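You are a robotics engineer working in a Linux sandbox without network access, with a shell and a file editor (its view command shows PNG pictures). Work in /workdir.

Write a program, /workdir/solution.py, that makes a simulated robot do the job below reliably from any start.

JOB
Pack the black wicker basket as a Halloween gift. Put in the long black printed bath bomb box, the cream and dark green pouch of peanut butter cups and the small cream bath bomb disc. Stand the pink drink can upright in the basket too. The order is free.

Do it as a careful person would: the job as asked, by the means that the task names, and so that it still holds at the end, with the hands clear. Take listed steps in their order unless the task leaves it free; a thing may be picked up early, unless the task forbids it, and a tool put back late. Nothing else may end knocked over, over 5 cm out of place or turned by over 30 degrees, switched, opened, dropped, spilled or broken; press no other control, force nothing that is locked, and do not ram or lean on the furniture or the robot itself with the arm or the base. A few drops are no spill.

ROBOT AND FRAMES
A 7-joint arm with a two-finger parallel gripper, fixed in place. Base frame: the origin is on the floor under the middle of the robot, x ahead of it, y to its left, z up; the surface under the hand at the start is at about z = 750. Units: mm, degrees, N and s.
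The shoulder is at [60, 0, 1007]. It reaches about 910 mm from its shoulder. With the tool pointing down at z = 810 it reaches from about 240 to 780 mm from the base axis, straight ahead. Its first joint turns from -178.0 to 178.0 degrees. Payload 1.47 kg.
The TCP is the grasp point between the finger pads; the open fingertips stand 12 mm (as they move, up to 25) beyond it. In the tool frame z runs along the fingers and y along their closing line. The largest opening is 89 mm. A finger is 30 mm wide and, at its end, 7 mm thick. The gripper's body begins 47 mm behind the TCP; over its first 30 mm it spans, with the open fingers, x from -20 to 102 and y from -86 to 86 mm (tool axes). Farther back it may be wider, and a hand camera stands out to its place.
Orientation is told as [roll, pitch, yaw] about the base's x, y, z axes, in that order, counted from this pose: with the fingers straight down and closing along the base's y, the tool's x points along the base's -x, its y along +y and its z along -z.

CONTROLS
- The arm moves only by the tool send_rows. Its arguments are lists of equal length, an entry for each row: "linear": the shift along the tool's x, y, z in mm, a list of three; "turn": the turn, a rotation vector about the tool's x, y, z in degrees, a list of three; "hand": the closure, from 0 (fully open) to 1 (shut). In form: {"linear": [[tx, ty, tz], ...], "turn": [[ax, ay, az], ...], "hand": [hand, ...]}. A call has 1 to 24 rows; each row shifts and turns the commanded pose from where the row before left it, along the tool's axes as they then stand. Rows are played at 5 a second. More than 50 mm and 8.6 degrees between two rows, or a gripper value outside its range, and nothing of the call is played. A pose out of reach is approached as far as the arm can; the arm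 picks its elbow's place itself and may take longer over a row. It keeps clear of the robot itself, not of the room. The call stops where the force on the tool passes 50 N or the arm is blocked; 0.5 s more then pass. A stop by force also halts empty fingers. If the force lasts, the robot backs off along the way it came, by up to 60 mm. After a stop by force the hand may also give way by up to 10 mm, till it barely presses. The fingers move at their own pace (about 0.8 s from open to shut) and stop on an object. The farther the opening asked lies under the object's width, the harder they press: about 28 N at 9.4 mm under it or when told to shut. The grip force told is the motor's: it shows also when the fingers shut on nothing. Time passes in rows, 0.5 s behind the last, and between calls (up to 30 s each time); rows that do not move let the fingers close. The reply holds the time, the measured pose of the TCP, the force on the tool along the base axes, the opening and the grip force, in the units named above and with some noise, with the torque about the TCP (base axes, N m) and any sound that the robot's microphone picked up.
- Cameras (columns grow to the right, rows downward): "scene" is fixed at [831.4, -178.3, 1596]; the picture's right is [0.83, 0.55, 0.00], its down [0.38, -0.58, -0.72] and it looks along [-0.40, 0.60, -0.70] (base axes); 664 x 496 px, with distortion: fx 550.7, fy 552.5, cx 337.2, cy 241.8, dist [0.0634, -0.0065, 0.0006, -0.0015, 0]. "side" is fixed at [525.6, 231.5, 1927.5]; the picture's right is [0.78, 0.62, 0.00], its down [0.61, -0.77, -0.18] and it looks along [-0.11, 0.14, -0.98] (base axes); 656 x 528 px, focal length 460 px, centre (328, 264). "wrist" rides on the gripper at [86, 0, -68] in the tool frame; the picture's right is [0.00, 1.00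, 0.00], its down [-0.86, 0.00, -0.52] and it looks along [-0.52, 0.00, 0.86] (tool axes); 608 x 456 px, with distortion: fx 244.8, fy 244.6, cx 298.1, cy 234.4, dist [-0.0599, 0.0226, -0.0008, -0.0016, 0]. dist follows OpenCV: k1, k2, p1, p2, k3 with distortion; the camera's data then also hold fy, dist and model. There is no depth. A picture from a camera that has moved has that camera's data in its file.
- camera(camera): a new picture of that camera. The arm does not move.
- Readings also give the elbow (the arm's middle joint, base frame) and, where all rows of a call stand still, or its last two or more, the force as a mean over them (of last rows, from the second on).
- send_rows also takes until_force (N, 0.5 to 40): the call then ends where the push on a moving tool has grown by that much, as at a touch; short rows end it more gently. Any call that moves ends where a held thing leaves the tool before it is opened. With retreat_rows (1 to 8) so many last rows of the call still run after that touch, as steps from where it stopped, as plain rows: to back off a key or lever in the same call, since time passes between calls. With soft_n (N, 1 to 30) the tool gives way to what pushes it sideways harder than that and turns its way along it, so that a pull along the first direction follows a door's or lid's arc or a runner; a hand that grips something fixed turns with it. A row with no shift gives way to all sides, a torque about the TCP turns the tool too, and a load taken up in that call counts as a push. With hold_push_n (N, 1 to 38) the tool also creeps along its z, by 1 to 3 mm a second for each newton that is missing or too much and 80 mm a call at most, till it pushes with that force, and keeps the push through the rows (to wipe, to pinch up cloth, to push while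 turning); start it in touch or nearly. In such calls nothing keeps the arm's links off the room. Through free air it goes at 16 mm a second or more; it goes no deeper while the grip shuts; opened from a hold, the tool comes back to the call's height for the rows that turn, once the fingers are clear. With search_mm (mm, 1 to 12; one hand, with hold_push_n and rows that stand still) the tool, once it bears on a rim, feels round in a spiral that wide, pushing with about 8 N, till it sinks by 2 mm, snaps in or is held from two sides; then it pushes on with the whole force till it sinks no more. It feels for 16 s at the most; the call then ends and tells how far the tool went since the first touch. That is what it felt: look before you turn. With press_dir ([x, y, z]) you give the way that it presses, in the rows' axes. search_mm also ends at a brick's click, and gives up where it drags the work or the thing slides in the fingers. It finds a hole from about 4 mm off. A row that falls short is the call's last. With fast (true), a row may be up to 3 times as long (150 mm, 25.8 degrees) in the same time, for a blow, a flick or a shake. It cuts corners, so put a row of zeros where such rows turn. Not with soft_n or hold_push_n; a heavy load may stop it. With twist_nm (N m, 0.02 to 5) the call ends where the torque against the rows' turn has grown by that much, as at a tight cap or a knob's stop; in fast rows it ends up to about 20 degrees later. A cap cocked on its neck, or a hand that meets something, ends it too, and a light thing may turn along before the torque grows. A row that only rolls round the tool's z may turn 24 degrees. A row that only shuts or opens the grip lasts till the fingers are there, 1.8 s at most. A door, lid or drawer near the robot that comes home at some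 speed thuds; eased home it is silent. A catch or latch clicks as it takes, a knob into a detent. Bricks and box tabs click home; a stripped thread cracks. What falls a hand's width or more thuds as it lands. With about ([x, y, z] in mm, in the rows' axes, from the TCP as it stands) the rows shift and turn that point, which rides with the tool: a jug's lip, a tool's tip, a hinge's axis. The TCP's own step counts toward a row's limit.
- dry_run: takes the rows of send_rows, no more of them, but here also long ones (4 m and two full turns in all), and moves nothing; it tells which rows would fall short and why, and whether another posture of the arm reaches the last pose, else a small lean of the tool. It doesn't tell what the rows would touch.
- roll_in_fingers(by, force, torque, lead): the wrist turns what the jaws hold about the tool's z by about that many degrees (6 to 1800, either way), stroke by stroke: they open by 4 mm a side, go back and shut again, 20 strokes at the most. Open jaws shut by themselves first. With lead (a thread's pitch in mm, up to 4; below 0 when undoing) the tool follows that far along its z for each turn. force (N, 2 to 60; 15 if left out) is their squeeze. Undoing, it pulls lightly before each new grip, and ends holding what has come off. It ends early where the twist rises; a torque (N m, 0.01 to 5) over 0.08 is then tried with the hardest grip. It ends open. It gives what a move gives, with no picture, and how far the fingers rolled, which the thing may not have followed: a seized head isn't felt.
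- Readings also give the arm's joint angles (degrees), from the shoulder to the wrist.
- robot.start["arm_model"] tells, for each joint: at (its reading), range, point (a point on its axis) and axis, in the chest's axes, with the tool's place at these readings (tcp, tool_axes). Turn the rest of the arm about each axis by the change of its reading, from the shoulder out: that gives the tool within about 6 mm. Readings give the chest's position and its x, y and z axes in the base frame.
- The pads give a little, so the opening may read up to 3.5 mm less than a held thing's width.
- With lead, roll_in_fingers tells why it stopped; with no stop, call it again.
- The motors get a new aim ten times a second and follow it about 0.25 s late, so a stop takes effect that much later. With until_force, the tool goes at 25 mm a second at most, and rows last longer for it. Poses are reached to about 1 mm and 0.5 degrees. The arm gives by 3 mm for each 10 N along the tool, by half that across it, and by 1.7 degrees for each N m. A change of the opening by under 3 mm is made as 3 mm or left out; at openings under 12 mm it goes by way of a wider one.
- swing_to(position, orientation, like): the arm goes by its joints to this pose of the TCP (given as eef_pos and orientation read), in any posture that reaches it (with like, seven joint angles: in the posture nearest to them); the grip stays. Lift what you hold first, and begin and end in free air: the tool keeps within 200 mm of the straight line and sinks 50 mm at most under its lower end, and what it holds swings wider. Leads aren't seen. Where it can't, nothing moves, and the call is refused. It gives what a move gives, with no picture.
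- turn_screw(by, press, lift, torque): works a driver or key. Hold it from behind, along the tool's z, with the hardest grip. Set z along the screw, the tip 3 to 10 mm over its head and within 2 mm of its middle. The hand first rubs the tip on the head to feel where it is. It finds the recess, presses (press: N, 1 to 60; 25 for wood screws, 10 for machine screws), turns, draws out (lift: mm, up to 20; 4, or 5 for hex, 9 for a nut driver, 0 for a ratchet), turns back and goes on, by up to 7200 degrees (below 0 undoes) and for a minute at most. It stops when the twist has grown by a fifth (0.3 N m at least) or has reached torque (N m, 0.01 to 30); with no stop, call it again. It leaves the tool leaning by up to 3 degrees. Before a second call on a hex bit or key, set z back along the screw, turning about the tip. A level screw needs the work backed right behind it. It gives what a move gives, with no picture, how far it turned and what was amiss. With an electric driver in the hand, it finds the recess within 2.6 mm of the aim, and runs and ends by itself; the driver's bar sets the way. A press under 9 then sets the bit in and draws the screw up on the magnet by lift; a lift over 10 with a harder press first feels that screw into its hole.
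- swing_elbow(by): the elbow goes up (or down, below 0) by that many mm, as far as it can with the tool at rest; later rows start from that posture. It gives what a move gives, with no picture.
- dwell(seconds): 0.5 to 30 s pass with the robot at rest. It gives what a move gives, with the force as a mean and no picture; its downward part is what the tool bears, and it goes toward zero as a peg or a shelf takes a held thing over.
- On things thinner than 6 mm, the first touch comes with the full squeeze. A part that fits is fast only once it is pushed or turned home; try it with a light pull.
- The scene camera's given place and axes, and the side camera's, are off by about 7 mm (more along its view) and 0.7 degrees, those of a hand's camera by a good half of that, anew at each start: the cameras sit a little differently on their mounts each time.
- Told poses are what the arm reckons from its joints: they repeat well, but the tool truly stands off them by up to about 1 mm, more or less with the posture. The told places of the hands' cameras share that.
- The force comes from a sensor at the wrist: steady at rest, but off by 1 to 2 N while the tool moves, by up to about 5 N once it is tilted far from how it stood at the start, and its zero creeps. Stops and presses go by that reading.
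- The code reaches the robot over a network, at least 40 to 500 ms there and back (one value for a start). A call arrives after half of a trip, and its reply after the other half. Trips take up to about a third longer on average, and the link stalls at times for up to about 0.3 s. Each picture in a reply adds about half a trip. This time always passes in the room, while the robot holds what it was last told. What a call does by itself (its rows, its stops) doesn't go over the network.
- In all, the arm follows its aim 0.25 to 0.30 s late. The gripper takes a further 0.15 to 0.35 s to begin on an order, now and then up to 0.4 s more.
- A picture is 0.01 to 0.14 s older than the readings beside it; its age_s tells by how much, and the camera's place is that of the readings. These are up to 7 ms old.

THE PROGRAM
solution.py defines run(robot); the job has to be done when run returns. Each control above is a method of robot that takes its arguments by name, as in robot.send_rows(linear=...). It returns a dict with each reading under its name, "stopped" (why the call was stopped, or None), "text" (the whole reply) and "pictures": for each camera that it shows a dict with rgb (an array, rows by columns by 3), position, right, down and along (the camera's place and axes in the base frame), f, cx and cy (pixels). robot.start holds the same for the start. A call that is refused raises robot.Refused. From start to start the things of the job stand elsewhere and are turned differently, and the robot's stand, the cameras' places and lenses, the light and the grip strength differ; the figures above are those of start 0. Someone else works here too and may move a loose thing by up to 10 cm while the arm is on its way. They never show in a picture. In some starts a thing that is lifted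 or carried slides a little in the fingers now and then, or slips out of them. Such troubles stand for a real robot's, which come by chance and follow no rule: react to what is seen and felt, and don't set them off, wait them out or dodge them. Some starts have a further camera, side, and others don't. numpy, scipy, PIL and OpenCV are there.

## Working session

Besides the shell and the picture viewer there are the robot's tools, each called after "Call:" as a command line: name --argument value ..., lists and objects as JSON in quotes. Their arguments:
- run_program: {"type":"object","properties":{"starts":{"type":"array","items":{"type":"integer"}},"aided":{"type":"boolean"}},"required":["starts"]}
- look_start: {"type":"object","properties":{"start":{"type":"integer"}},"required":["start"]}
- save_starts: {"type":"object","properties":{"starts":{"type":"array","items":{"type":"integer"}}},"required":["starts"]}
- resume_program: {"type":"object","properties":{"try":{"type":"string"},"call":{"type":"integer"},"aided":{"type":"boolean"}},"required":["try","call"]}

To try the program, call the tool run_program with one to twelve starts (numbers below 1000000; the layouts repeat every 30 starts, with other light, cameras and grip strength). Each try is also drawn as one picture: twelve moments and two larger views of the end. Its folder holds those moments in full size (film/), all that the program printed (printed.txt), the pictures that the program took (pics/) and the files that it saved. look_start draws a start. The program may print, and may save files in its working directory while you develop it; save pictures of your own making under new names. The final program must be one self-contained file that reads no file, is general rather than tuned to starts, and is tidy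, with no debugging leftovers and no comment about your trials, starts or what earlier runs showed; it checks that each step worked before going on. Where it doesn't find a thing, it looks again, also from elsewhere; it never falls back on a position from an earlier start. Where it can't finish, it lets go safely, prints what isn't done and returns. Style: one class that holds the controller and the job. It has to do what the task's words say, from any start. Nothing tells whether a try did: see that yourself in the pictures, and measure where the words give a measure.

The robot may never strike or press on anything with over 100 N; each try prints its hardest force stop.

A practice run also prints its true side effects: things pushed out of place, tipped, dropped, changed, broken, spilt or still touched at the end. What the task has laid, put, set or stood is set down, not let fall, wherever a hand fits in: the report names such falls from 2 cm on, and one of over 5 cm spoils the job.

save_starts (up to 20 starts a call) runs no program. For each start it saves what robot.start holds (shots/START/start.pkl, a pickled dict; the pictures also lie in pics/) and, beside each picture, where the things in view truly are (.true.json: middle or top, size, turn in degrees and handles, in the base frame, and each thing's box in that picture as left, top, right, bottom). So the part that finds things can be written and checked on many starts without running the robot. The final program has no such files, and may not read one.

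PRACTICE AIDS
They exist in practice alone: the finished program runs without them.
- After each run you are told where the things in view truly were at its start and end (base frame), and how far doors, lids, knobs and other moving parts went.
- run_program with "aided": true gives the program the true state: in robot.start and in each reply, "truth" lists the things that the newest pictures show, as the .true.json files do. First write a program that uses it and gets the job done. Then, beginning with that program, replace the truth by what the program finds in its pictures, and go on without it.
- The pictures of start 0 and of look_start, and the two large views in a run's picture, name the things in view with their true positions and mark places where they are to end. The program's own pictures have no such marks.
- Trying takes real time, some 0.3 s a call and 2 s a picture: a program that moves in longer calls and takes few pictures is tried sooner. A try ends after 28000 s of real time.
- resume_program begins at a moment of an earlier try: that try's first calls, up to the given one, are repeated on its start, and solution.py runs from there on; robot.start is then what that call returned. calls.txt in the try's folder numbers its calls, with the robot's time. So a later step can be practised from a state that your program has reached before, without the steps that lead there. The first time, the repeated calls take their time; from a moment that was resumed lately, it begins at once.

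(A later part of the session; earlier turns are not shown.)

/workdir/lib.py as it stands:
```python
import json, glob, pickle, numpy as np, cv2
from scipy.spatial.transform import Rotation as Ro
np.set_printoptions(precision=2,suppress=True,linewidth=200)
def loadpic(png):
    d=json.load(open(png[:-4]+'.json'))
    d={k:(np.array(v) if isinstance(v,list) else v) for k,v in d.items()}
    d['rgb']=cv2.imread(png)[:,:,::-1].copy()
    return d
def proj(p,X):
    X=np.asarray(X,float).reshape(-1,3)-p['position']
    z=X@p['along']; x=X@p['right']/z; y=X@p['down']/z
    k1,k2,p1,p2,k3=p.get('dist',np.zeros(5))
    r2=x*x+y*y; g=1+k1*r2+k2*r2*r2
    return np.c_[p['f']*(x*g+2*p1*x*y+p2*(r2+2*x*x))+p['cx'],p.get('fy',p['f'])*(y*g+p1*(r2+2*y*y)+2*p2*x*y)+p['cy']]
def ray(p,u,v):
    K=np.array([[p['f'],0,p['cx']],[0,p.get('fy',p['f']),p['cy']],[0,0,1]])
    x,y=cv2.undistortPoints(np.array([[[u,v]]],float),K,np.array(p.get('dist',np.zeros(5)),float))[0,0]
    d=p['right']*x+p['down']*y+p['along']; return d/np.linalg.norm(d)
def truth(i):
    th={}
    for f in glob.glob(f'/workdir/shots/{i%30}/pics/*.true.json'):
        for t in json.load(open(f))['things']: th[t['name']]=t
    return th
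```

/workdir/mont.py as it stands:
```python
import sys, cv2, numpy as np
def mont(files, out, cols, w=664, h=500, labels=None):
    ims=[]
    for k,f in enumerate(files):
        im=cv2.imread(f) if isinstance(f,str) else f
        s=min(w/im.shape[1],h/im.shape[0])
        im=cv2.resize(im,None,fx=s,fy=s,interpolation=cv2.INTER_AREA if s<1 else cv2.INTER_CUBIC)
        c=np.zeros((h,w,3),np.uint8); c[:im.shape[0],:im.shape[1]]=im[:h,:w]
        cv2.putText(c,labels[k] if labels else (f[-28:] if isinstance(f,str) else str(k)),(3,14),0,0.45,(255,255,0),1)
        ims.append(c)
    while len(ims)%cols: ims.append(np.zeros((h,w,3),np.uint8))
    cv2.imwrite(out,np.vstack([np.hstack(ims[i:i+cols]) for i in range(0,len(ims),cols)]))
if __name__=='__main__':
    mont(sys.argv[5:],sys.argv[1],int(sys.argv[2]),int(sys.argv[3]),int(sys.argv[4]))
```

```bash
cd /workdir; cat > calib.py <<'E'
from lib import *
from scipy.optimize import least_squares
import itertools, sys
def norm(p,uv):
    K=np.array([[p['f'],0,p['cx']],[0,p['fy'],p['cy']],[0,0,1]])
    return np.c_[cv2.undistortPoints(uv.reshape(-1,1,2).astype(float),K,p['dist'].astype(float)).reshape(-1,2),np.ones(len(uv))]
out={}
for d in sorted(glob.glob('runs/00[34]_start*')):
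    P=[loadpic(f) for f in sorted(glob.glob(d+'/pics/*wrist.png'))]
    sift=cv2.SIFT_create(1500,contrastThreshold=0.02)
    F=[]
    for p in P:
        g=cv2.cvtColor(p['rgb'],cv2.COLOR_RGB2GRAY); m=np.zeros_like(g); m[:275]=1; m[:400,230:370]=1
        k,de=sift.detectAndCompute(g,m); F.append((norm(p,np.array([a.pt for a in k])),de))
    A=np.array([np.c_[p['right'],p['down'],p['along']] for p in P]); C=np.array([p['position'] for p in P])
    I,J,a,b=[],[],[],[]
    for i,j in itertools.combinations(range(len(P)),2):
        if np.linalg.norm(C[i]-C[j])<80: continue
        for m,n in cv2.BFMatcher().knnMatch(F[i][1],F[j][1],k=2):
            if m.distance<0.7*n.distance: I.append(i);J.append(j);a.append(F[i][0][m.queryIdx]);b.append(F[j][0][m.trainIdx])
    I,J,a,b=map(np.array,(I,J,a,b))
    def res(x,prior=True):
        A2=A@Ro.from_rotvec(x[3:],degrees=True).as_matrix(); C2=C+A@x[:3]
        ra=np.einsum('nij,nj->ni',A2[I],a); rb=np.einsum('nij,nj->ni',A2[J],b); t=C2[J]-C2[I]
        n1=np.cross(t,ra); n2=np.cross(t,rb)
        e=245*np.sum(n1*rb,1)/np.sqrt((n1**2).sum(1)+(n2**2).sum(1))
        return np.r_[e,x[:3]/4*.3,x[3:]/.4*.3] if prior else e
    k=np.abs(res(np.zeros(6),False))<4; I,J,a,b=I[k],J[k],a[k],b[k]
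    s=least_squares(res,np.zeros(6),loss='cauchy',f_scale=0.4)
    sd=np.sqrt(np.diag(np.linalg.inv(s.jac.T@s.jac)))*0.3
    print(d,len(I),np.median(np.abs(res(np.zeros(6),False))).round(2),np.median(np.abs(res(s.x,False))).round(2),s.x,sd)
    out[d]=s.x
pickle.dump(out,open('calib.pkl','wb'))
E
python3 calib.py
```

```text
runs/003_start0 649 0.53 0.28 [ 0.08  0.79  2.08 -0.4   0.    0.01] [0.26 0.48 0.8  0.02 0.01 0.02]
runs/004_start1 1345 0.42 0.22 [ 1.17 -1.54  2.04 -0.2  -0.18  0.1 ] [0.18 0.29 0.43 0.02 0.01 0.01]
runs/004_start11 1097 0.39 0.19 [-2.68 -1.08 -7.19  0.    0.26 -0.09] [0.19 0.35 0.5  0.02 0.01 0.01]
runs/004_start12 1253 0.51 0.23 [ 5.17  1.64  1.92 -0.06  0.06  0.29] [0.2  0.32 0.48 0.02 0.01 0.01]
runs/004_start13 1526 0.4 0.23 [ 0.82 -2.25  8.96 -0.04  0.02  0.26] [0.26 0.33 0.44 0.02 0.01 0.01]
runs/004_start15 874 0.73 0.37 [ 3.11  3.4  -0.41  0.16 -0.18  0.47] [0.31 0.58 0.76 0.04 0.02 0.02]
runs/004_start2 962 0.68 0.26 [ 3.25 -0.9   6.17 -0.63  0.07  0.16] [0.31 0.36 0.51 0.02 0.02 0.02]
runs/004_start21 1231 0.82 0.21 [-2.5  -2.77  1.18  0.2  -0.34  0.05] [0.24 0.41 0.52 0.02 0.01 0.01]
runs/004_start29 1230 0.78 0.26 [-0.16  0.22 -7.87 -0.58 -0.02  0.35] [0.23 0.37 0.59 0.02 0.01 0.02]
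runs/004_start3 763 0.81 0.18 [ 0.28  7.11  1.15 -0.17 -0.28  0.41] [0.26 0.52 0.83 0.03 0.01 0.02]
runs/004_start5 1145 0.31 0.22 [ 3.44  4.7   6.1   0.13 -0.18  0.01] [0.23 0.34 0.45 0.02 0.01 0.02]
runs/004_start8 845 0.37 0.2 [-1.4   1.11  7.35 -0.12 -0.12 -0.22] [0.21 0.44 0.68 0.02 0.01 0.02]
runs/004_start9 846 0.63 0.2 [-0.69 -1.97  8.07  0.4   0.23 -0.2 ] [0.27 0.4  0.62 0.03 0.02 0.02]
```

```bash
cd /workdir; cat >> lib.py <<'E'
def views(d,cal=True):
    x=pickle.load(open('/workdir/calib.pkl','rb')).get(d,np.zeros(6)) if cal else np.zeros(6)
    out=[]
    for f in sorted(glob.glob(d+'/pics/*wrist.png')):
        p=loadpic(f); A=np.c_[p['right'],p['down'],p['along']]
        p['position']=p['position']+A@x[:3]; A=A@Ro.from_rotvec(x[3:],degrees=True).as_matrix()
        p['right'],p['down'],p['along']=A.T; p['file']=f; out.append(p)
    return out
def Rz(a): return Ro.from_euler('z',a,degrees=True).as_matrix()
NAMES=dict(disc='bath bomb disc',can='drink can',box='black bath bomb box',pouch='pouch of peanut butter cups',basket='boo basket')
def tpose(i,n):
    t=truth(i)[NAMES[n]]; return np.array([*t['centre'][:2],750.]),Rz(t['yaw'])
def startno(d): return int(d.split('start')[1].split('/')[0].split('_')[0])
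E
cat > hullshape.py <<'E'
from lib import *
from mont import mont
def cloth(p):
    f=p['rgb'].astype(float)+1; R,G,B=f[...,0],f[...,1],f[...,2]
    return (B<0.33*G)&(G>0.68*R)&(G<1.0*R)&(R>70)
ims=[]
for n,ext,st in [('pouch',(100,50,210),2),('basket',(200,150,210),3)]:
    g=np.stack(np.meshgrid(np.arange(-ext[0],ext[0]+1,st),np.arange(-ext[1],ext[1]+1,st),np.arange(0,ext[2],st),indexing='ij'),-1).astype(float)
    cnt=np.zeros(g.shape[:3]); tot=np.zeros(g.shape[:3])
    for d in sorted(glob.glob('runs/004_start*')):
        c,R=tpose(startno(d),n)
        for p in views(d)[1:]:
            if (c-p['position'])@p['along']<200: continue
            m=cloth(p).astype(np.uint8)
            m=cv2.morphologyEx(m,cv2.MORPH_OPEN,np.ones((5,5),np.uint8))
            uv=np.round(proj(p,g.reshape(-1,3)@R.T+c)).astype(int)
            ok=(uv[:,0]>=0)&(uv[:,0]<608)&(uv[:,1]>=0)&(uv[:,1]<275)
            v=np.zeros(len(uv)); v[ok]=m[uv[ok,1],uv[ok,0]]
            cnt+=v.reshape(cnt.shape); tot+=ok.reshape(cnt.shape)
    occ=(cnt<=2)&(tot>10)
    print(n)
    for k in range(0,g.shape[2],5 if n=='pouch' else 4):
        o=occ[:,:,k]
        if o.any():
            X=g[:,:,k,0][o]; Y=g[:,:,k,1][o]
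            mid=g[o.shape[0]//2,:,k,1][o[o.shape[0]//2]]; q=g[o.shape[0]//4,:,k,1][o[o.shape[0]//4]]
            print(g[0,0,k,2],'x',X.min(),X.max(),'y',Y.min(),Y.max(),'mid',mid[[0,-1]] if len(mid) else None,'quarter',q[[0,-1]] if len(q) else None)
E
python3 hullshape.py
python3 - <<'E'
from lib import *
from mont import mont
ims=[];lab=[]
for d in ['runs/004_start1','runs/004_start9','runs/004_start15','runs/004_start5']:
    V=views(d)
    for n,k,s in [('disc',10,40),('can',11,70),('box',12,130),('pouch',13,130)]:
        c,R=tpose(startno(d),n); p=V[k]; u,v=proj(p,c+[0,0,dict(disc=23,can=57,box=54,pouch=120)[n]])[0]
        ims.append(cv2.getRectSubPix(p['rgb'][:,:,::-1].copy(),(2*s,2*s),(u,v))); lab.append(d[-7:]+n)
mont(ims,'v/a.png',8,230,230,lab)
E
```

```text
pouch
0.0 x -68.0 62.0 y -24.0 28.0 mid [-24.  28.] quarter [-12.  18.]
10.0 x -72.0 68.0 y -26.0 32.0 mid [-26.  32.] quarter [-16.  20.]
20.0 x -70.0 70.0 y -28.0 34.0 mid [-28.  34.] quarter [-16.  22.]
30.0 x -72.0 70.0 y -30.0 36.0 mid [-30.  34.] quarter [-18.  22.]
40.0 x -72.0 70.0 y -32.0 38.0 mid [-32.  34.] quarter [-18.  24.]
50.0 x -72.0 72.0 y -32.0 38.0 mid [-32.  34.] quarter [-18.  24.]
60.0 x -74.0 74.0 y -32.0 36.0 mid [-32.  32.] quarter [-18.  24.]
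70.0 x -74.0 74.0 y -32.0 34.0 mid [-30.  32.] quarter [-18.  22.]
80.0 x -76.0 76.0 y -30.0 34.0 mid [-30.  32.] quarter [-20.  22.]
90.0 x -76.0 76.0 y -30.0 32.0 mid [-28.  30.] quarter [-18.  22.]
100.0 x -78.0 76.0 y -28.0 32.0 mid [-26.  30.] quarter [-16.  22.]
110.0 x -78.0 76.0 y -24.0 30.0 mid [-22.  28.] quarter [-14.  20.]
120.0 x -78.0 76.0 y -18.0 28.0 mid [-18.  26.] quarter [-12.  16.]
130.0 x -78.0 78.0 y -14.0 28.0 mid [-14.  26.] quarter [-8. 12.]
140.0 x -78.0 78.0 y -10.0 26.0 mid [-8. 24.] quarter [-8. 10.]
150.0 x -80.0 80.0 y -6.0 26.0 mid [-2. 24.] quarter [-4.  8.]
160.0 x -80.0 80.0 y -4.0 24.0 mid [ 2. 22.] quarter [-2.  6.]
170.0 x -80.0 82.0 y -2.0 24.0 mid [ 8. 20.] quarter [0. 4.]
180.0 x -76.0 80.0 y -2.0 22.0 mid [12. 20.] quarter [0. 4.]
190.0 x -48.0 80.0 y 2.0 20.0 mid None quarter None
basket
0.0 x -167.0 163.0 y -123.0 102.0 mid [-117.   39.] quarter [-111.   54.]
12.0 x -167.0 166.0 y -126.0 96.0 mid [-120.   39.] quarter [-114.   51.]
24.0 x -170.0 169.0 y -129.0 96.0 mid [-120.   36.] quarter [-117.   48.]
36.0 x -173.0 172.0 y -129.0 96.0 mid [-123.   36.] quarter [-120.   45.]
48.0 x -176.0 172.0 y -132.0 96.0 mid [-123.   33.] quarter [-120.   42.]
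60.0 x -182.0 175.0 y -132.0 96.0 mid [-126.   30.] quarter [-123.   39.]
72.0 x -185.0 178.0 y -132.0 93.0 mid [-126.   24.] quarter [-126.   36.]
84.0 x -188.0 181.0 y -132.0 93.0 mid [-129.   21.] quarter [-129.   33.]
96.0 x -191.0 181.0 y -135.0 93.0 mid [-132.   18.] quarter [-129.   30.]
108.0 x -191.0 184.0 y -135.0 93.0 mid [-132.   15.] quarter [-132.   27.]
120.0 x -194.0 187.0 y -132.0 90.0 mid [-132.   15.] quarter [-132.   24.]
132.0 x -194.0 190.0 y -132.0 90.0 mid [-132.   12.] quarter [-132.  -12.]
144.0 x -194.0 193.0 y -129.0 90.0 mid [-129.   12.] quarter [-126.  -12.]
156.0 x -194.0 193.0 y -123.0 90.0 mid [-123.    6.] quarter [-117.  -15.]
168.0 x -191.0 196.0 y -120.0 87.0 mid [-117.    6.] quarter [-111.  -15.]
180.0 x -188.0 199.0 y -114.0 87.0 mid [-114.    3.] quarter [-102.  -18.]
192.0 x -185.0 199.0 y -111.0 87.0 mid [-108.    0.] quarter [-93. -18.]
204.0 x -179.0 199.0 y -105.0 81.0 mid [-105.  -18.] quarter [-90. -21.]
```

View /workdir/v/a.png

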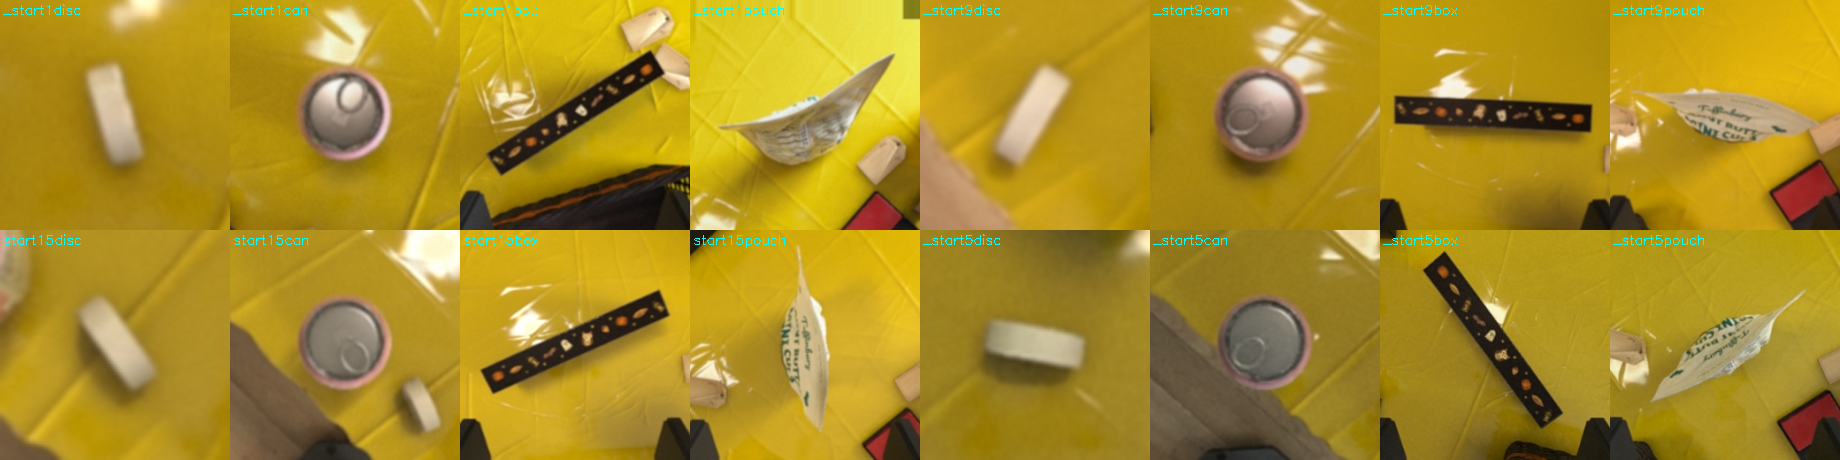

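```bash
cd /workdir; cat > colstat.py <<'E'
from lib import *
from mont import mont
def cloth(p):
    f=p['rgb'].astype(float)+1; R,G,B=f[...,0],f[...,1],f[...,2]
    return (B<0.33*G)&(G>0.68*R)&(G<1.05*R)&(R>70)
def boxpts(a,b,z0,z1): return np.array([[x,y,z] for x in(-a,a) for y in(-b,b) for z in(z0,z1)],float)
t=np.linspace(0,2*np.pi,16,endpoint=False)
M=dict(box=boxpts(120,13,5,103),can=np.array([[28*np.cos(a),28*np.sin(a),z] for a in t for z in(8,105)]),disc=np.array([[20*np.cos(a),y,22+20*np.sin(a)] for a in t for y in(-4,4)]),pouch=np.array([[x,y,z] for x,y,z in[(-60,0,8),(60,0,8),(0,-24,40),(0,28,40),(-70,3,180),(70,3,180)]],float))
S={}
for d in sorted(glob.glob('runs/004_start*')):
    i=startno(d); V=views(d)[1:]
    cl=np.concatenate([p['rgb'][cloth(p)] for p in V]); ref=np.median(cl,0)
    per=[np.median(p['rgb'][cloth(p)],0)[0] for p in V]
    body=np.median([p['rgb'][450,250:350].mean(0) for p in V],0)
    fl=[]
    for p in V[:4]:
        c,R=tpose(i,'basket'); X=c+np.array([[u,v,0] for u in range(-500,500,10) for v in range(200,300,10)])@R.T
        uv=np.round(proj(p,X)).astype(int); ok=(uv[:,0]>0)&(uv[:,0]<608)&(uv[:,1]>0)&(uv[:,1]<275); fl.append(p['rgb'][uv[ok,1],uv[ok,0]])
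    fl=np.median(np.concatenate(fl),0)
    print(i,'cloth',ref,'G/R %.2f'%(ref[1]/ref[0]),'R range',min(per),max(per),'floor',fl,'%.2f %.2f'%(fl[1]/fl[0],fl[2]/fl[1]),end=' ')
    th=pickle.load(open(d+'/log.pkl','rb'))[1]
    for p in V:
        def add(n,X,er=0):
            if ((X-p['position'])@p['along']).min()<80: return
            m=np.zeros((456,608),np.uint8); cv2.fillConvexPoly(m,cv2.convexHull(np.round(proj(p,X)).clip(-3000,3000).astype(np.int32)),1); m[275:]=0
            px=p['rgb'][m>0]
            if len(px): S.setdefault(n,[]).append(np.c_[px[np.random.randint(len(px),size=min(len(px),150))],np.tile(np.r_[ref,i],(min(len(px),150),1))])
        for n in M:
            c,R=tpose(i,n); add(n,M[n]@R.T+c)
        add('tag',boxpts(15,10,0,0)+th['wooden gift tag']['centre'])
        c,R=tpose(i,'basket'); add('bfloor',boxpts(80,40,6,6)@R.T+c); add('floor',boxpts(40,30,0,0)@R.T+c+R@[300,250,0])
        add('green',boxpts(20,10,60,150)@R.T+c+R@[485,-135,0])
        add('cloth',boxpts(100,60,0,0)@R.T+c+R@[-200,-520,0])
    dd=np.concatenate(S['disc']); dd=dd[dd[:,6]==i]; m=np.median(dd[:,:3],0); print('disc',m,'%.2f %.2f'%(m[1]/m[0],m[2]/m[1]))
ims=[]
for n in S:
    a=np.concatenate(S[n]); R,G,B=(a[:,:3]+1).T; k=a[:,4]/a[:,3]/0.84
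    g=G/R/k; b=B/G/k; v=np.maximum(R,G)/a[:,3]
    im=np.full((300,600,3),255,np.uint8)
    for x in np.arange(0,1.5,.25): cv2.line(im,(int(x*200),0),(int(x*200),300),(200,200,200)); cv2.line(im,(0,300-int(x*200)),(600,300-int(x*200)),(200,200,200)); cv2.line(im,(300+int(x*200),0),(300+int(x*200),300),(200,200,200))
    for j in range(len(a)):
        col=tuple(int(c*.8) for c in a[j,2::-1])
        im[np.clip(299-int(b[j]*200),0,299),np.clip(int(g[j]*200),0,299)]=col
        im[np.clip(299-int(b[j]*200),0,299),300+np.clip(int(v[j]*200),0,299)]=col
    ims.append(im)
mont(ims,'v/a.png',3,610,305,[n+' b vs g | b vs v (grid .25)' for n in S])
E
python3 colstat.py
```

```text
1 cloth [195. 163.  11.] G/R 0.84 R range 166.0 215.0 floor [200. 169. 137.] 0.84 0.81 disc [191. 172. 144.] 0.90 0.84
11 cloth [230. 189.  16.] G/R 0.82 R range 215.0 246.0 floor [226. 183. 141.] 0.81 0.77 disc [250. 234. 210.] 0.94 0.90
12 cloth [178. 143.  12.] G/R 0.80 R range 149.0 217.0 floor [234. 186. 127.] 0.79 0.68 disc [179. 162. 129.] 0.91 0.80
13 cloth [177. 143.  10.] G/R 0.81 R range 151.0 215.0 floor [223. 178. 130.] 0.80 0.73 disc [206. 188. 159.] 0.91 0.85
15 cloth [190. 154.  19.] G/R 0.81 R range 173.0 209.0 floor [223. 180. 129.] 0.81 0.72 disc [201.5 183.  148. ] 0.91 0.81
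2 cloth [175. 143.  17.] G/R 0.82 R range 160.0 188.0 floor [108.   85.5  62. ] 0.79 0.73 disc [192. 177. 150.] 0.92 0.85
21 cloth [231. 184.  11.] G/R 0.80 R range 203.0 248.0 floor [128. 100.  68.] 0.78 0.68 disc [251. 228. 177.] 0.91 0.78
29 cloth [193. 153.  12.] G/R 0.79 R range 169.0 218.0 floor [137. 105.  71.] 0.77 0.68 disc [192. 171. 140.] 0.89 0.82
3 cloth [180. 137.   8.] G/R 0.76 R range 164.0 197.0 floor [91.  70.5 49. ] 0.77 0.70 disc [202. 174. 137.] 0.86 0.79
5 cloth [164. 138.  19.] G/R 0.84 R range 148.0 182.0 floor [118.   99.5  75. ] 0.84 0.75 disc [170. 161. 130.] 0.95 0.81
8 cloth [245. 202.  24.] G/R 0.82 R range 228.0 254.0 floor [131. 105.  79.] 0.80 0.75 disc [253. 252. 210.] 1.00 0.83
9 cloth [183. 146.  10.] G/R 0.80 R range 168.0 221.0 floor [171. 134. 100.] 0.78 0.75 disc [216. 193. 167.] 0.89 0.87
```

View /workdir/v/a.png

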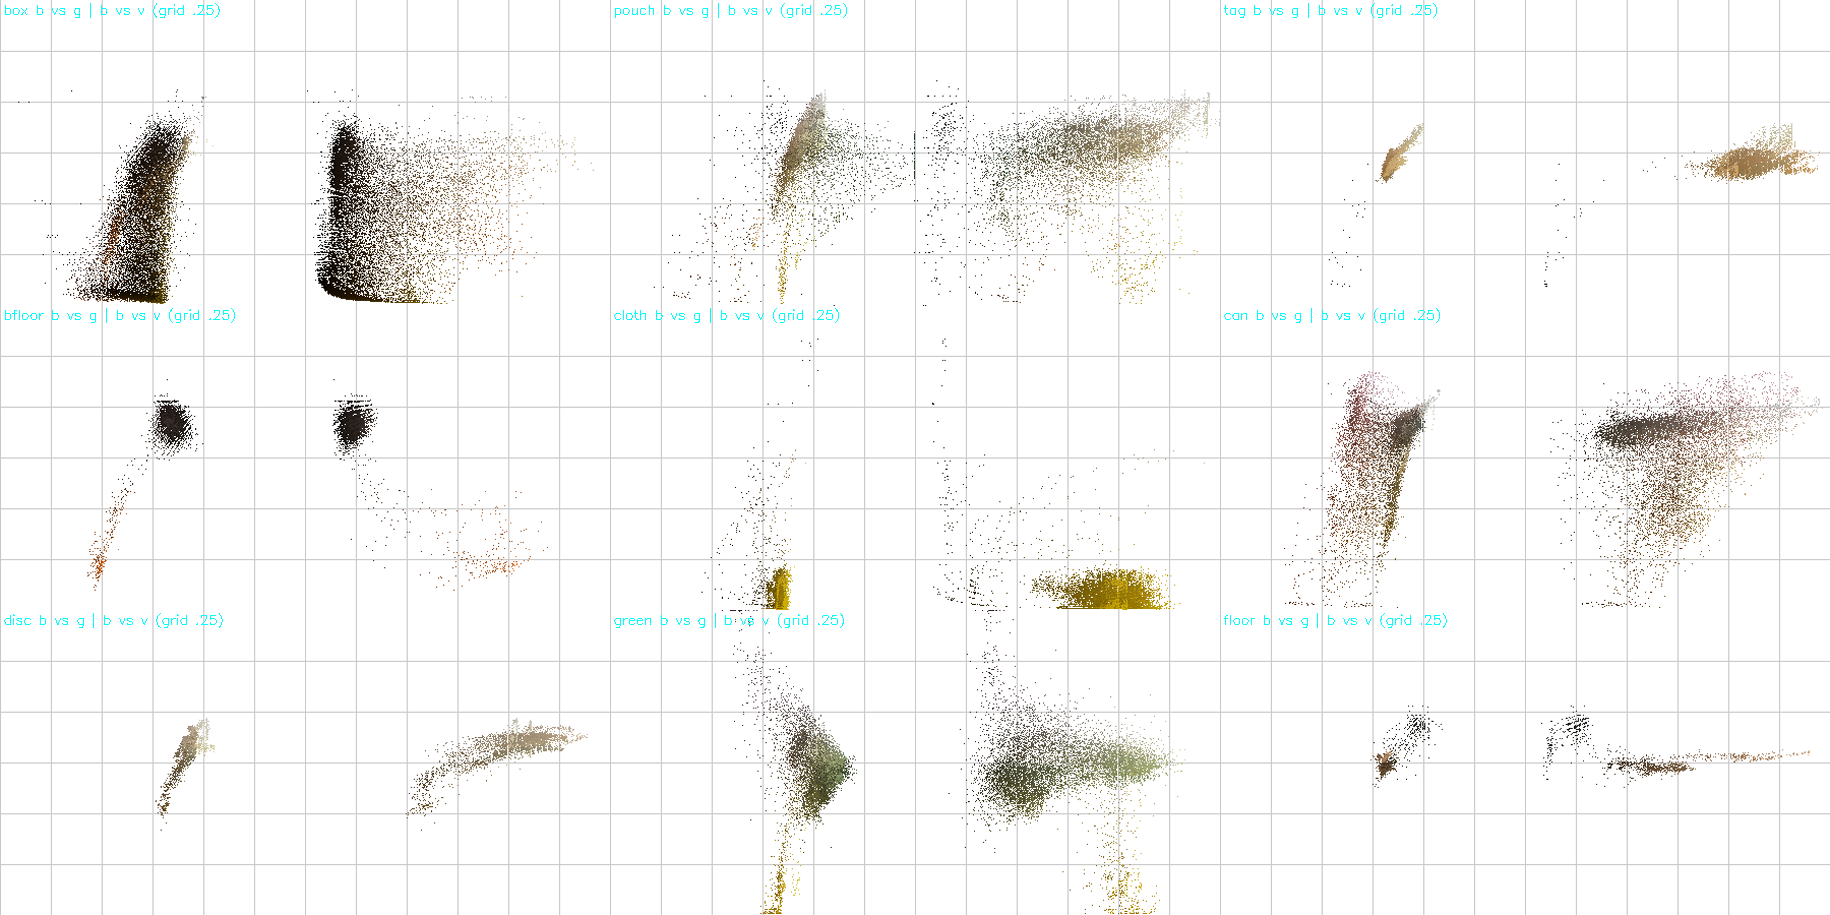

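```bash
cd /workdir; cat > fitshape.py <<'E'
from lib import *
from scipy.optimize import minimize
def ramp(x,a,b): return np.clip((x-a)/(b-a),0,1)
def prep(p):
    K=np.array([[p['f'],0,p['cx']],[0,p['fy'],p['cy']],[0,0,1]]); im=cv2.undistort(p['rgb'],K,p['dist'].astype(float)).astype(np.float32)+1
    R,G,B=im.transpose(2,0,1); m=(B<0.33*G)&(G>0.68*R)&(G<1.05*R)&(R>70); ref=np.median(im[m],0); k=ref[1]/ref[0]/.84
    g=G/R/k;b=B/G/k;v=np.maximum(R,G)/ref[0]
    cloth=ramp(b,.55,.25)*ramp(g,.66,.74)*ramp(g,1.0,.93)*ramp(v,.3,.5)
    dark=ramp(v,.6,.3)*(1-cloth)
    orange=ramp(g,.7,.6)*ramp(b,.6,.4)
    cream=ramp(b,.25,.6)*ramp(v,.3,.45)*ramp(g-.72-.17*b,-.03,.02)
    valid=np.zeros_like(g); valid[:275]=1; valid[:400,235:365]=1
    return dict(P=K@np.array([p['right'],p['down'],p['along']]),c=p['position'],cloth=cloth,dark=dark,orange=orange,cream=cream,valid=valid)
def sil(v,parts):
    m=np.zeros((456,608),np.uint8)
    for X in parts:
        q=(X-v['c'])@v['P'].T
        if q[:,2].min()<60: return None
        cv2.fillConvexPoly(m,cv2.convexHull(np.round(q[:,:2]/q[:,2:]*16).astype(np.int32)),255,cv2.LINE_8,4)
    return m
def rrect(a,b,r,z): return np.array([[sx*(a-r+r*np.cos(t)),sy*(b-r+r*np.sin(t)),z] for sx in(-1,1) for sy in(-1,1) for t in np.linspace(0,np.pi/2,4)])
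def basket(x): return [np.r_[rrect(x[0],x[1],x[5],0),rrect(x[2],x[3],x[5],x[4]-8),rrect(x[2]-4,x[3]-4,x[5],x[4])]]
def pouch(x):
    def sec(a,y0,y1,ye,z): return np.array([[s*a*t,ye+(y-ye)*(1-t**2),z] for s in(-1,1) for t in(0,.4,.75,1) for y in(y0,y1)])
    A=sec(x[0],x[1],x[2],0,0);B=sec(x[0]+4,x[3],x[4],0,60);C=sec(78,x[5],x[6],x[7]/2,125);D=sec(82,x[8]-2,x[8]+2,x[7],195)
    top=np.r_[C,D]
    return [np.r_[A,B,C],top[top[:,0]<=0],top[top[:,0]>=0]]
for n,fn,x0 in[('basket',basket,[165,115,186,135,140,25]),('pouch',pouch,[68,-26,30,-33,36,-15,27,0,16])]:
    D=[]
    for d in sorted(glob.glob('runs/004_start*'))[:8]:
        c,R=tpose(startno(d),n)
        for p in views(d)[1:]:
            v=prep(p); m=sil(v,[X@R.T+c for X in fn(x0)])
            if m is None or (m*v['valid']).sum()<1000: continue
            own=cv2.morphologyEx(np.maximum(v['dark'],0*v['orange']),cv2.MORPH_CLOSE,np.ones((3,3))) if n=='basket' else np.maximum(v['cream'],v['dark']*.6)
            e=(own-v['cloth']*(1-own)-.6*(1-own)*(1-v['cloth']))*v['valid']
            D.append((dict(P=v['P'],c=v['c']),e.astype(np.float32),c,R))
    def sc(x): return sum(cv2.mean(e,sil(v,[X@R.T+c for X in fn(x)]))[0]*cv2.countNonZero(sil(v,[X@R.T+c for X in fn(x)])) for v,e,c,R in D)
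    x=np.array(x0,float); b=sc(x)
    for st in(4,2,1):
        imp=True
        while imp:
            imp=False
            for k in range(len(x)):
                for s in(-st,st):
                    y=x.copy();y[k]+=s;t=sc(y)
                    if t>b: x,b,imp=y,t,True
    print(n,len(D),x)
E
time python3 fitshape.py
python3 - <<'E'
from lib import *
from mont import mont
def rrect(a,b,r,z): return np.array([[sx*(a-r+r*np.cos(t)),sy*(b-r+r*np.sin(t)),z] for sx,sy,o in((1,1,1),(-1,1,-1),(-1,-1,1),(1,-1,-1)) for t in np.linspace(0,np.pi/2,4)[::o]])
ims=[]
for d,k in[('runs/004_start8',1),('runs/004_start8',3),('runs/004_start8',10)]:
    p=views(d)[k]; c,R=tpose(8,'basket'); S=3
    im=cv2.resize(p['rgb'][:,:,::-1],None,fx=S,fy=S,interpolation=cv2.INTER_CUBIC)
    t=np.linspace(0,np.pi,15)
    for X,col in[(rrect(185,135,25,135),(255,255,0)),(rrect(171,121,15,135),(255,0,255)),(rrect(158,108,10,6),(0,255,0))]+[(np.c_[np.full(15,s*180),50*np.cos(t),135+53*np.sin(t)],(255,0,0)) for s in(-1,1)]:
        X=np.concatenate([np.linspace(a,b,8) for a,b in zip(X,np.roll(X,-1,0))])
        cv2.polylines(im,[np.round((proj(p,X@R.T+c)+.5)*S-.5).astype(np.int32)],True,col,1)
    u,v=proj(p,c+[0,0,100])[0]*S
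    ims.append(cv2.getRectSubPix(im,(900,800),(u,v)))
mont(ims[:2],'v/a.png',2,900,800)
E
```

```text
basket 87 [163. 113. 183. 134. 144.  22.]
pouch 51 [ 73.   2.  31. -36.  38.   8.  29.  -4.  17.]
real	0m21.300s
user	0m20.493s
sys	0m1.031s
```

View /workdir/v/a.png

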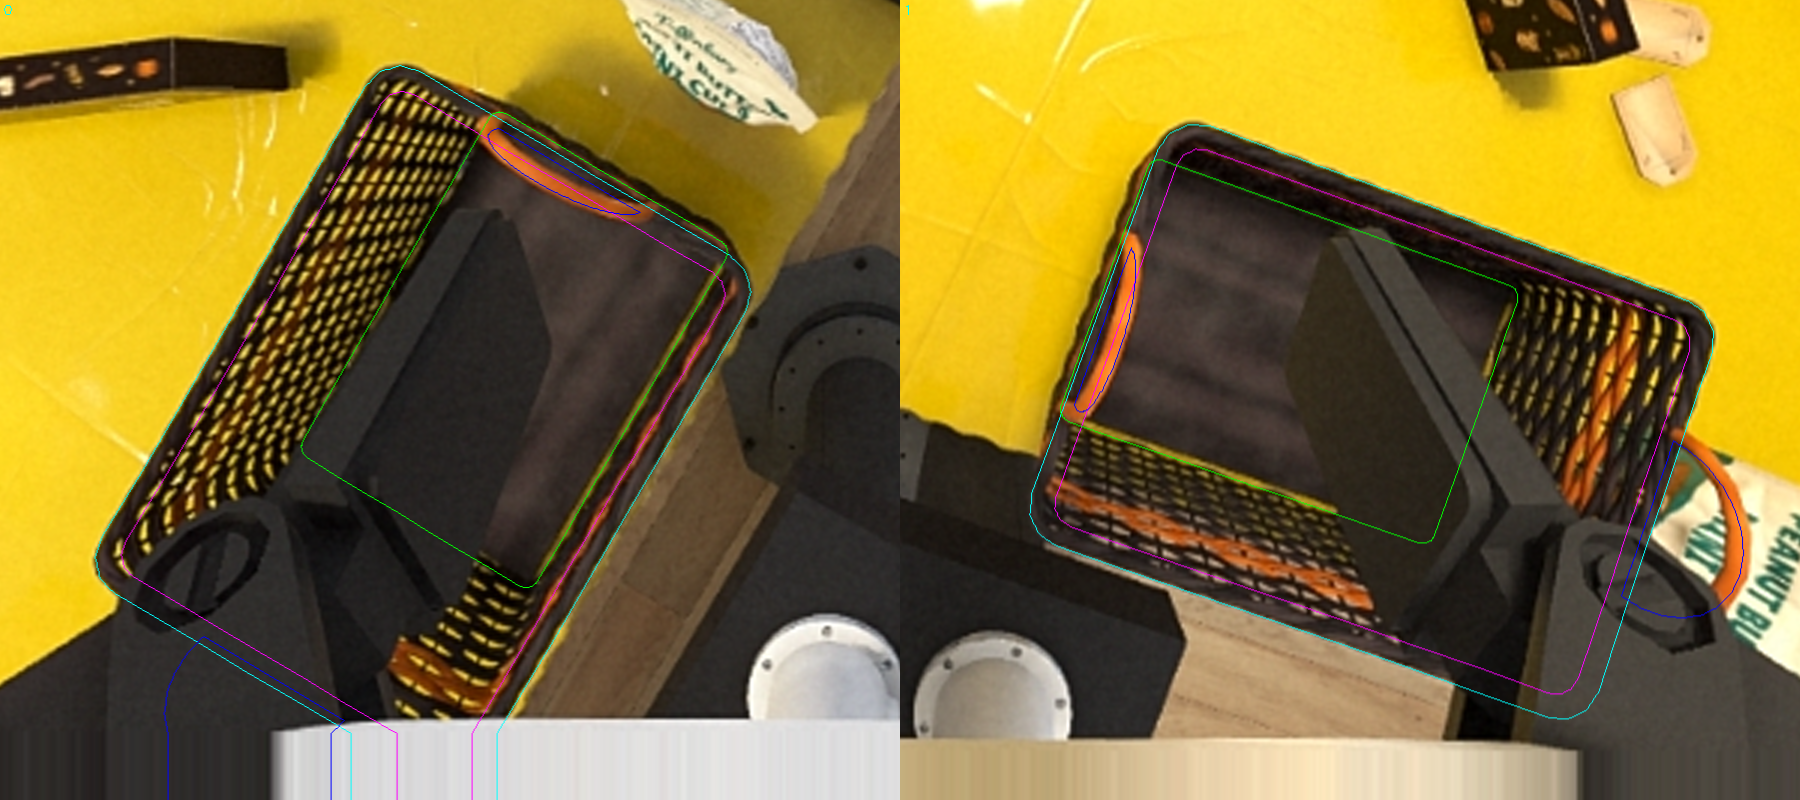

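```bash
cd /workdir; cat > geo.py <<'E'
import numpy as np
from scipy.spatial.transform import Rotation
SHOULDER = np.array([60.0, 0.0, 1007.0])
UPPER_ARM, FOREARM = 297.7, 351.2
WRIST_BACK, WRIST_SIDE = 247.0, 76.0
HAND_DOWN = np.diag([-1.0, 1.0, -1.0])
def unit(v): return v / np.maximum(np.linalg.norm(v, axis=-1, keepdims=True), 1e-9)
def dot(a, b): return np.sum(a * b, axis=-1)
def turn(axis, degrees): return Rotation.from_euler(axis, degrees, degrees=True).as_matrix()
def posture(pos, rot):
    """Elbow-up joint angles for tool poses, and the wrist's place as seen from the shoulder."""
    x, z = rot[..., 0], rot[..., 2]
    back = pos - WRIST_BACK * z - SHOULDER
    fore = unit(back)
    for _ in range(10):
        out = unit(fore - dot(fore, z)[..., None] * z)
        wrist = back - WRIST_SIDE * out
        span = np.clip(np.linalg.norm(wrist, axis=-1), 60, UPPER_ARM + FOREARM - 0.01)
        swing = np.arctan2(wrist[..., 1], wrist[..., 0])
        rise = np.arctan2(wrist[..., 2], np.hypot(wrist[..., 0], wrist[..., 1]))
        upper = rise + np.arccos((UPPER_ARM**2 + span**2 - FOREARM**2) / (2 * UPPER_ARM * span))
        lower = rise - np.arccos((FOREARM**2 + span**2 - UPPER_ARM**2) / (2 * FOREARM * span)) - np.radians(12.75)
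        fore = np.stack([np.cos(lower) * np.cos(swing), np.cos(lower) * np.sin(swing), np.sin(lower)], -1)
    side = np.stack([-np.sin(swing), np.cos(swing), 0 * swing], -1)
    hinge = np.cross(out, z)
    shoulder = np.radians(79.84) - upper
    joints = [swing, shoulder, 0 * swing, np.pi / 2 - shoulder - lower,
              np.arctan2(dot(np.cross(side, hinge), fore), dot(side, hinge)),
              np.arccos(np.clip(dot(fore, z), -1, 1)),
              np.arctan2(dot(np.cross(out, x), z), dot(out, x))]
    return np.degrees(np.stack(joints, -1)), wrist
def block(xs, ys, zs): return np.array([[x, y, z] for x in xs for y in ys for z in zs], float)
def hand_parts(opening):
    pad = opening / 2
    joint = -91 + np.sqrt(55**2 - (pad - 9) ** 2)
    fingers=[]; 
    for s in (-1, 1):
        wide=block((-16, 16), (s * (pad + 12), s * (pad + 41)), (joint,))
        root=block((-15, 15), (s * pad, s * (pad + 13)), (joint + 24,))
        fingers += [np.r_[block((-15, 15), (s * pad, s * (pad + 7)), (joint + 61,)), root],
                    np.r_[root, block((-16, 16), (s * (pad + 34),), (joint+12,)), wide],
                    np.r_[wide, block((-17, 17), (s * 20, s * 52), (-97,))]]
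    body = [np.r_[block((-20, 20), (-36, 36), (-47,)), block((-36, 36), (-52, 52), (-100, -150))],
            block((-48, 48), (-48, 48), (-150, -290)),
            block((66, 112), (-22, 22), (-105, -50)),
            np.r_[block((75, 105), (-12, 12), (-100,)), block((30, 55), (-12, 12), (-160,))]]
    return fingers, body
E
python3 - <<'E'
from lib import *
from geo import *
from mont import mont
for i in (0,1,4,21):
    s=pickle.load(open(f'shots/{i}/start.pkl','rb'))
    R=turn('xyz',s['orientation'])@HAND_DOWN
    print(posture(np.array(s['eef_pos']),R)[0],s['joint angles'])
ims=[]
for i,c in[(7,'side'),(1,'scene'),(5,'scene'),(7,'scene'),(9,'scene')]:
    s=pickle.load(open(f'shots/{i}/start.pkl','rb')); p=s['pictures'][c]
    R=turn('xyz',s['orientation'])@HAND_DOWN; S=3
    im=cv2.resize(p['rgb'][:,:,::-1],None,fx=S,fy=S,interpolation=cv2.INTER_CUBIC)
    f,b=hand_parts(88.9)
    for X in f+b: cv2.polylines(im,[cv2.convexHull(np.round(proj(p,X@R.T+s['eef_pos'])*S).astype(np.int32))],True,(0,255,0),1)
    u,v=proj(p,np.array(s['eef_pos'])+[0,0,80])[0]*S
    ims.append(cv2.getRectSubPix(im,(500,500),(u,v)))
d='runs/004_start8'; p=views(d)[2]; a=pickle.load(open(d+'/log.pkl','rb'))[0][1][1]; R=turn('xyz',a['orientation'])@HAND_DOWN
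im=p['rgb'][:,:,::-1].copy(); p['dist']=p['dist']*0
for X in f[:2]+f[3:5]: cv2.polylines(im,[cv2.convexHull(np.round(proj(p,X@R.T+a['eef_pos'])).astype(np.int32))],True,(0,255,0),1)
ims.append(im)
mont(ims,'v/a.png',3,500,420)
E
```

```text
[  46.95   -3.36    0.     86.74   -0.07   96.69 -133.05] [46.1, -3.4, 0.8, 86.7, 0.0, 96.7, -133.1]
[-30.89   1.7   -0.    80.54   0.    97.76 149.01] [-22.5, 1.7, -8.7, 80.6, 0.3, 97.8, 148.8]
[  54.56  -12.29    0.     86.88    0.    105.4  -125.44] [53.6, -12.3, 0.7, 86.9, 0.2, 105.4, -125.6]
[-32.76 -21.27  -0.   104.08  -0.    97.19 147.34] [-36.5, -21.3, 2.7, 104.1, 1.0, 97.2, 146.2]
```

View /workdir/v/a.png

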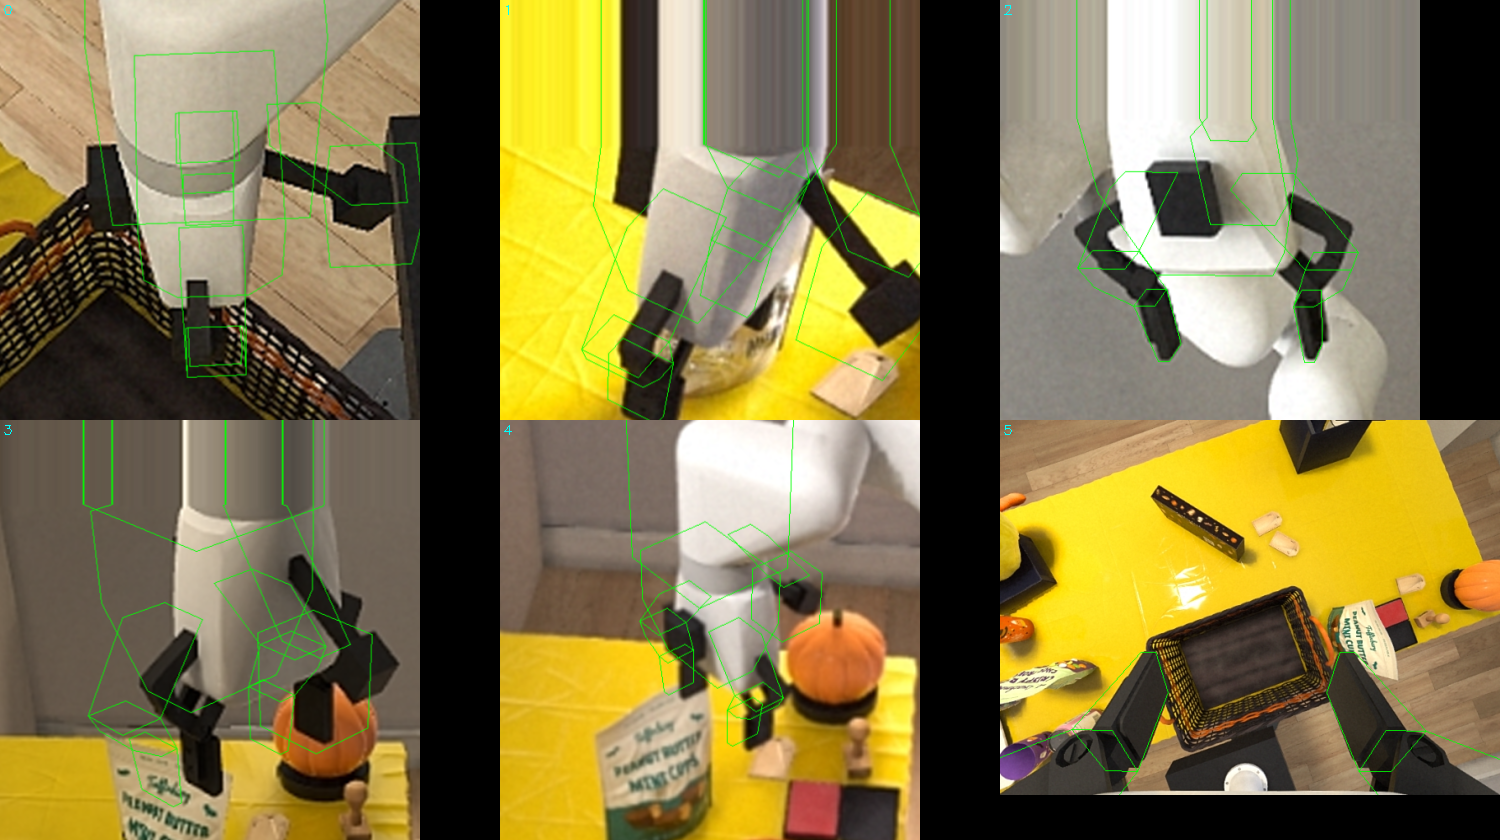

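```bash
cd /workdir; cat > exp_base.py <<'E'
class Exp:
    def __init__(s,robot):
        s.r=robot; s.th={}; s.hand=0.; s.note(robot.start); s.f=open('log.txt','w')
    def log(s,*a): print(*a,file=s.f,flush=True)
    def note(s,r):
        for t in r.get('truth',[]): s.th[t['name']]=t
        if 'eef_pos' in r:
            s.p=np.array(r['eef_pos']); s.R=turn('xyz',r['orientation'])@HAND_DOWN; s.last=r
        return r
    def go(s,p,R,hand=None,step=45,**kw):
        if hand is not None: s.hand=hand
        rv=Rotation.from_matrix(s.R.T@R).as_rotvec(degrees=True)
        n=int(max(1,np.ceil(np.linalg.norm(p-s.p)/step),np.ceil(np.linalg.norm(rv)/8)))
        lin=[(Rotation.from_rotvec(rv*k/n,degrees=True).as_matrix().T@s.R.T@(p-s.p)/n).tolist() for k in range(n)]
        for k in range(0,n,24):
            L=lin[k:k+24]; r=s.note(s.r.send_rows(linear=L,turn=[(rv/n).tolist()]*len(L),hand=[s.hand]*len(L),**kw))
            if r['stopped']: s.log('STOP',r['text']); break
        return r
    def grip(s,h):
        s.hand=h; return s.note(s.r.send_rows(linear=[[0,0,0]],turn=[[0,0,0]],hand=[h]))
    def swing(s,p,R):
        return s.note(s.r.swing_to(position=list(p),orientation=Rotation.from_matrix(R@HAND_DOWN).as_euler('xyz',degrees=True).tolist(),like=posture(p,R)[0].tolist()))
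    def show(s,tag,name,pic=False):
        if pic: s.note(s.r.camera(camera='scene')); s.note(s.r.camera(camera='wrist'))
        t=s.th[name]; l=s.last
        s.log(tag,'t',l['t'],'tcp',s.p,'open',l['opening'],'gf',l['grasp_force'],'F',l['force'],'j',np.round(l['joint angles']),'|',t['centre'],'yaw',t['yaw'],'tilt',t['tilt'],t['foot_top_z'],'inhand',np.round(s.R.T@(np.array(t['centre'])-s.p)))
E
cat geo.py exp_base.py > solution.py; cat >> solution.py <<'E'
def run(robot):
    e=Exp(robot)
    for name,h,dy in [('pouch of peanut butter cups',162,10),('black bath bomb box',80,0)]:
        t=e.th[name]; c=np.array([*t['centre'][:2],750.]); T=turn('z',t['yaw'])
        best=None
        for lean in range(-45,46,3):
            for tilt in (-30,-15,0,15,30):
                for flip in (0,180):
                    R0=T@turn('y',tilt)@turn('z',flip)@HAND_DOWN; R=T@turn('x',lean)@T.T@R0
                    p=c+T@[0,dy,h]; j,w=posture(p,R)
                    if np.linalg.norm(w)<638 and abs(j[6])<150:
                        cost=abs(lean)+abs(tilt)*.5+abs(j[6])*.02
                        if best is None or cost<best[0]: best=(cost,lean,tilt,p,R,R0)
        _,lean,tilt,p,R,R0=best; e.log(name,lean,tilt)
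        pre=p-R[:,2]*110
        e.go(e.p*[1,1,0]+[0,0,1180],e.R)
        hi=pre-(pre-SHOULDER)*[.12,.12,0]; hi[2]=1120
        e.swing(hi,R); e.go(pre,R,hand=0); e.show('pre',name,True)
        e.go(p,R,until_force=8); e.show('at',name,True)
        e.grip(1); e.show('shut',name); e.show('shut',name,True)
        inw=-unit((p-SHOULDER)*[1,1,0])
        e.go(p+[0,0,30]+inw*10,R,step=15); e.show('lift',name,True)
        q=p+[0,0,50]+inw*min(140,abs(lean)*4); e.go(q,R0,step=20); e.show('straight',name,True)
        e.go(q-[0,0,70],R0,until_force=3); e.show('down',name); e.log(e.last['text'])
        e.grip(.3); e.show('open',name,True)
        e.go(e.p-R0[:,2]*100,R0); e.show('away',name,True)
E
```

```text
(no output)
```

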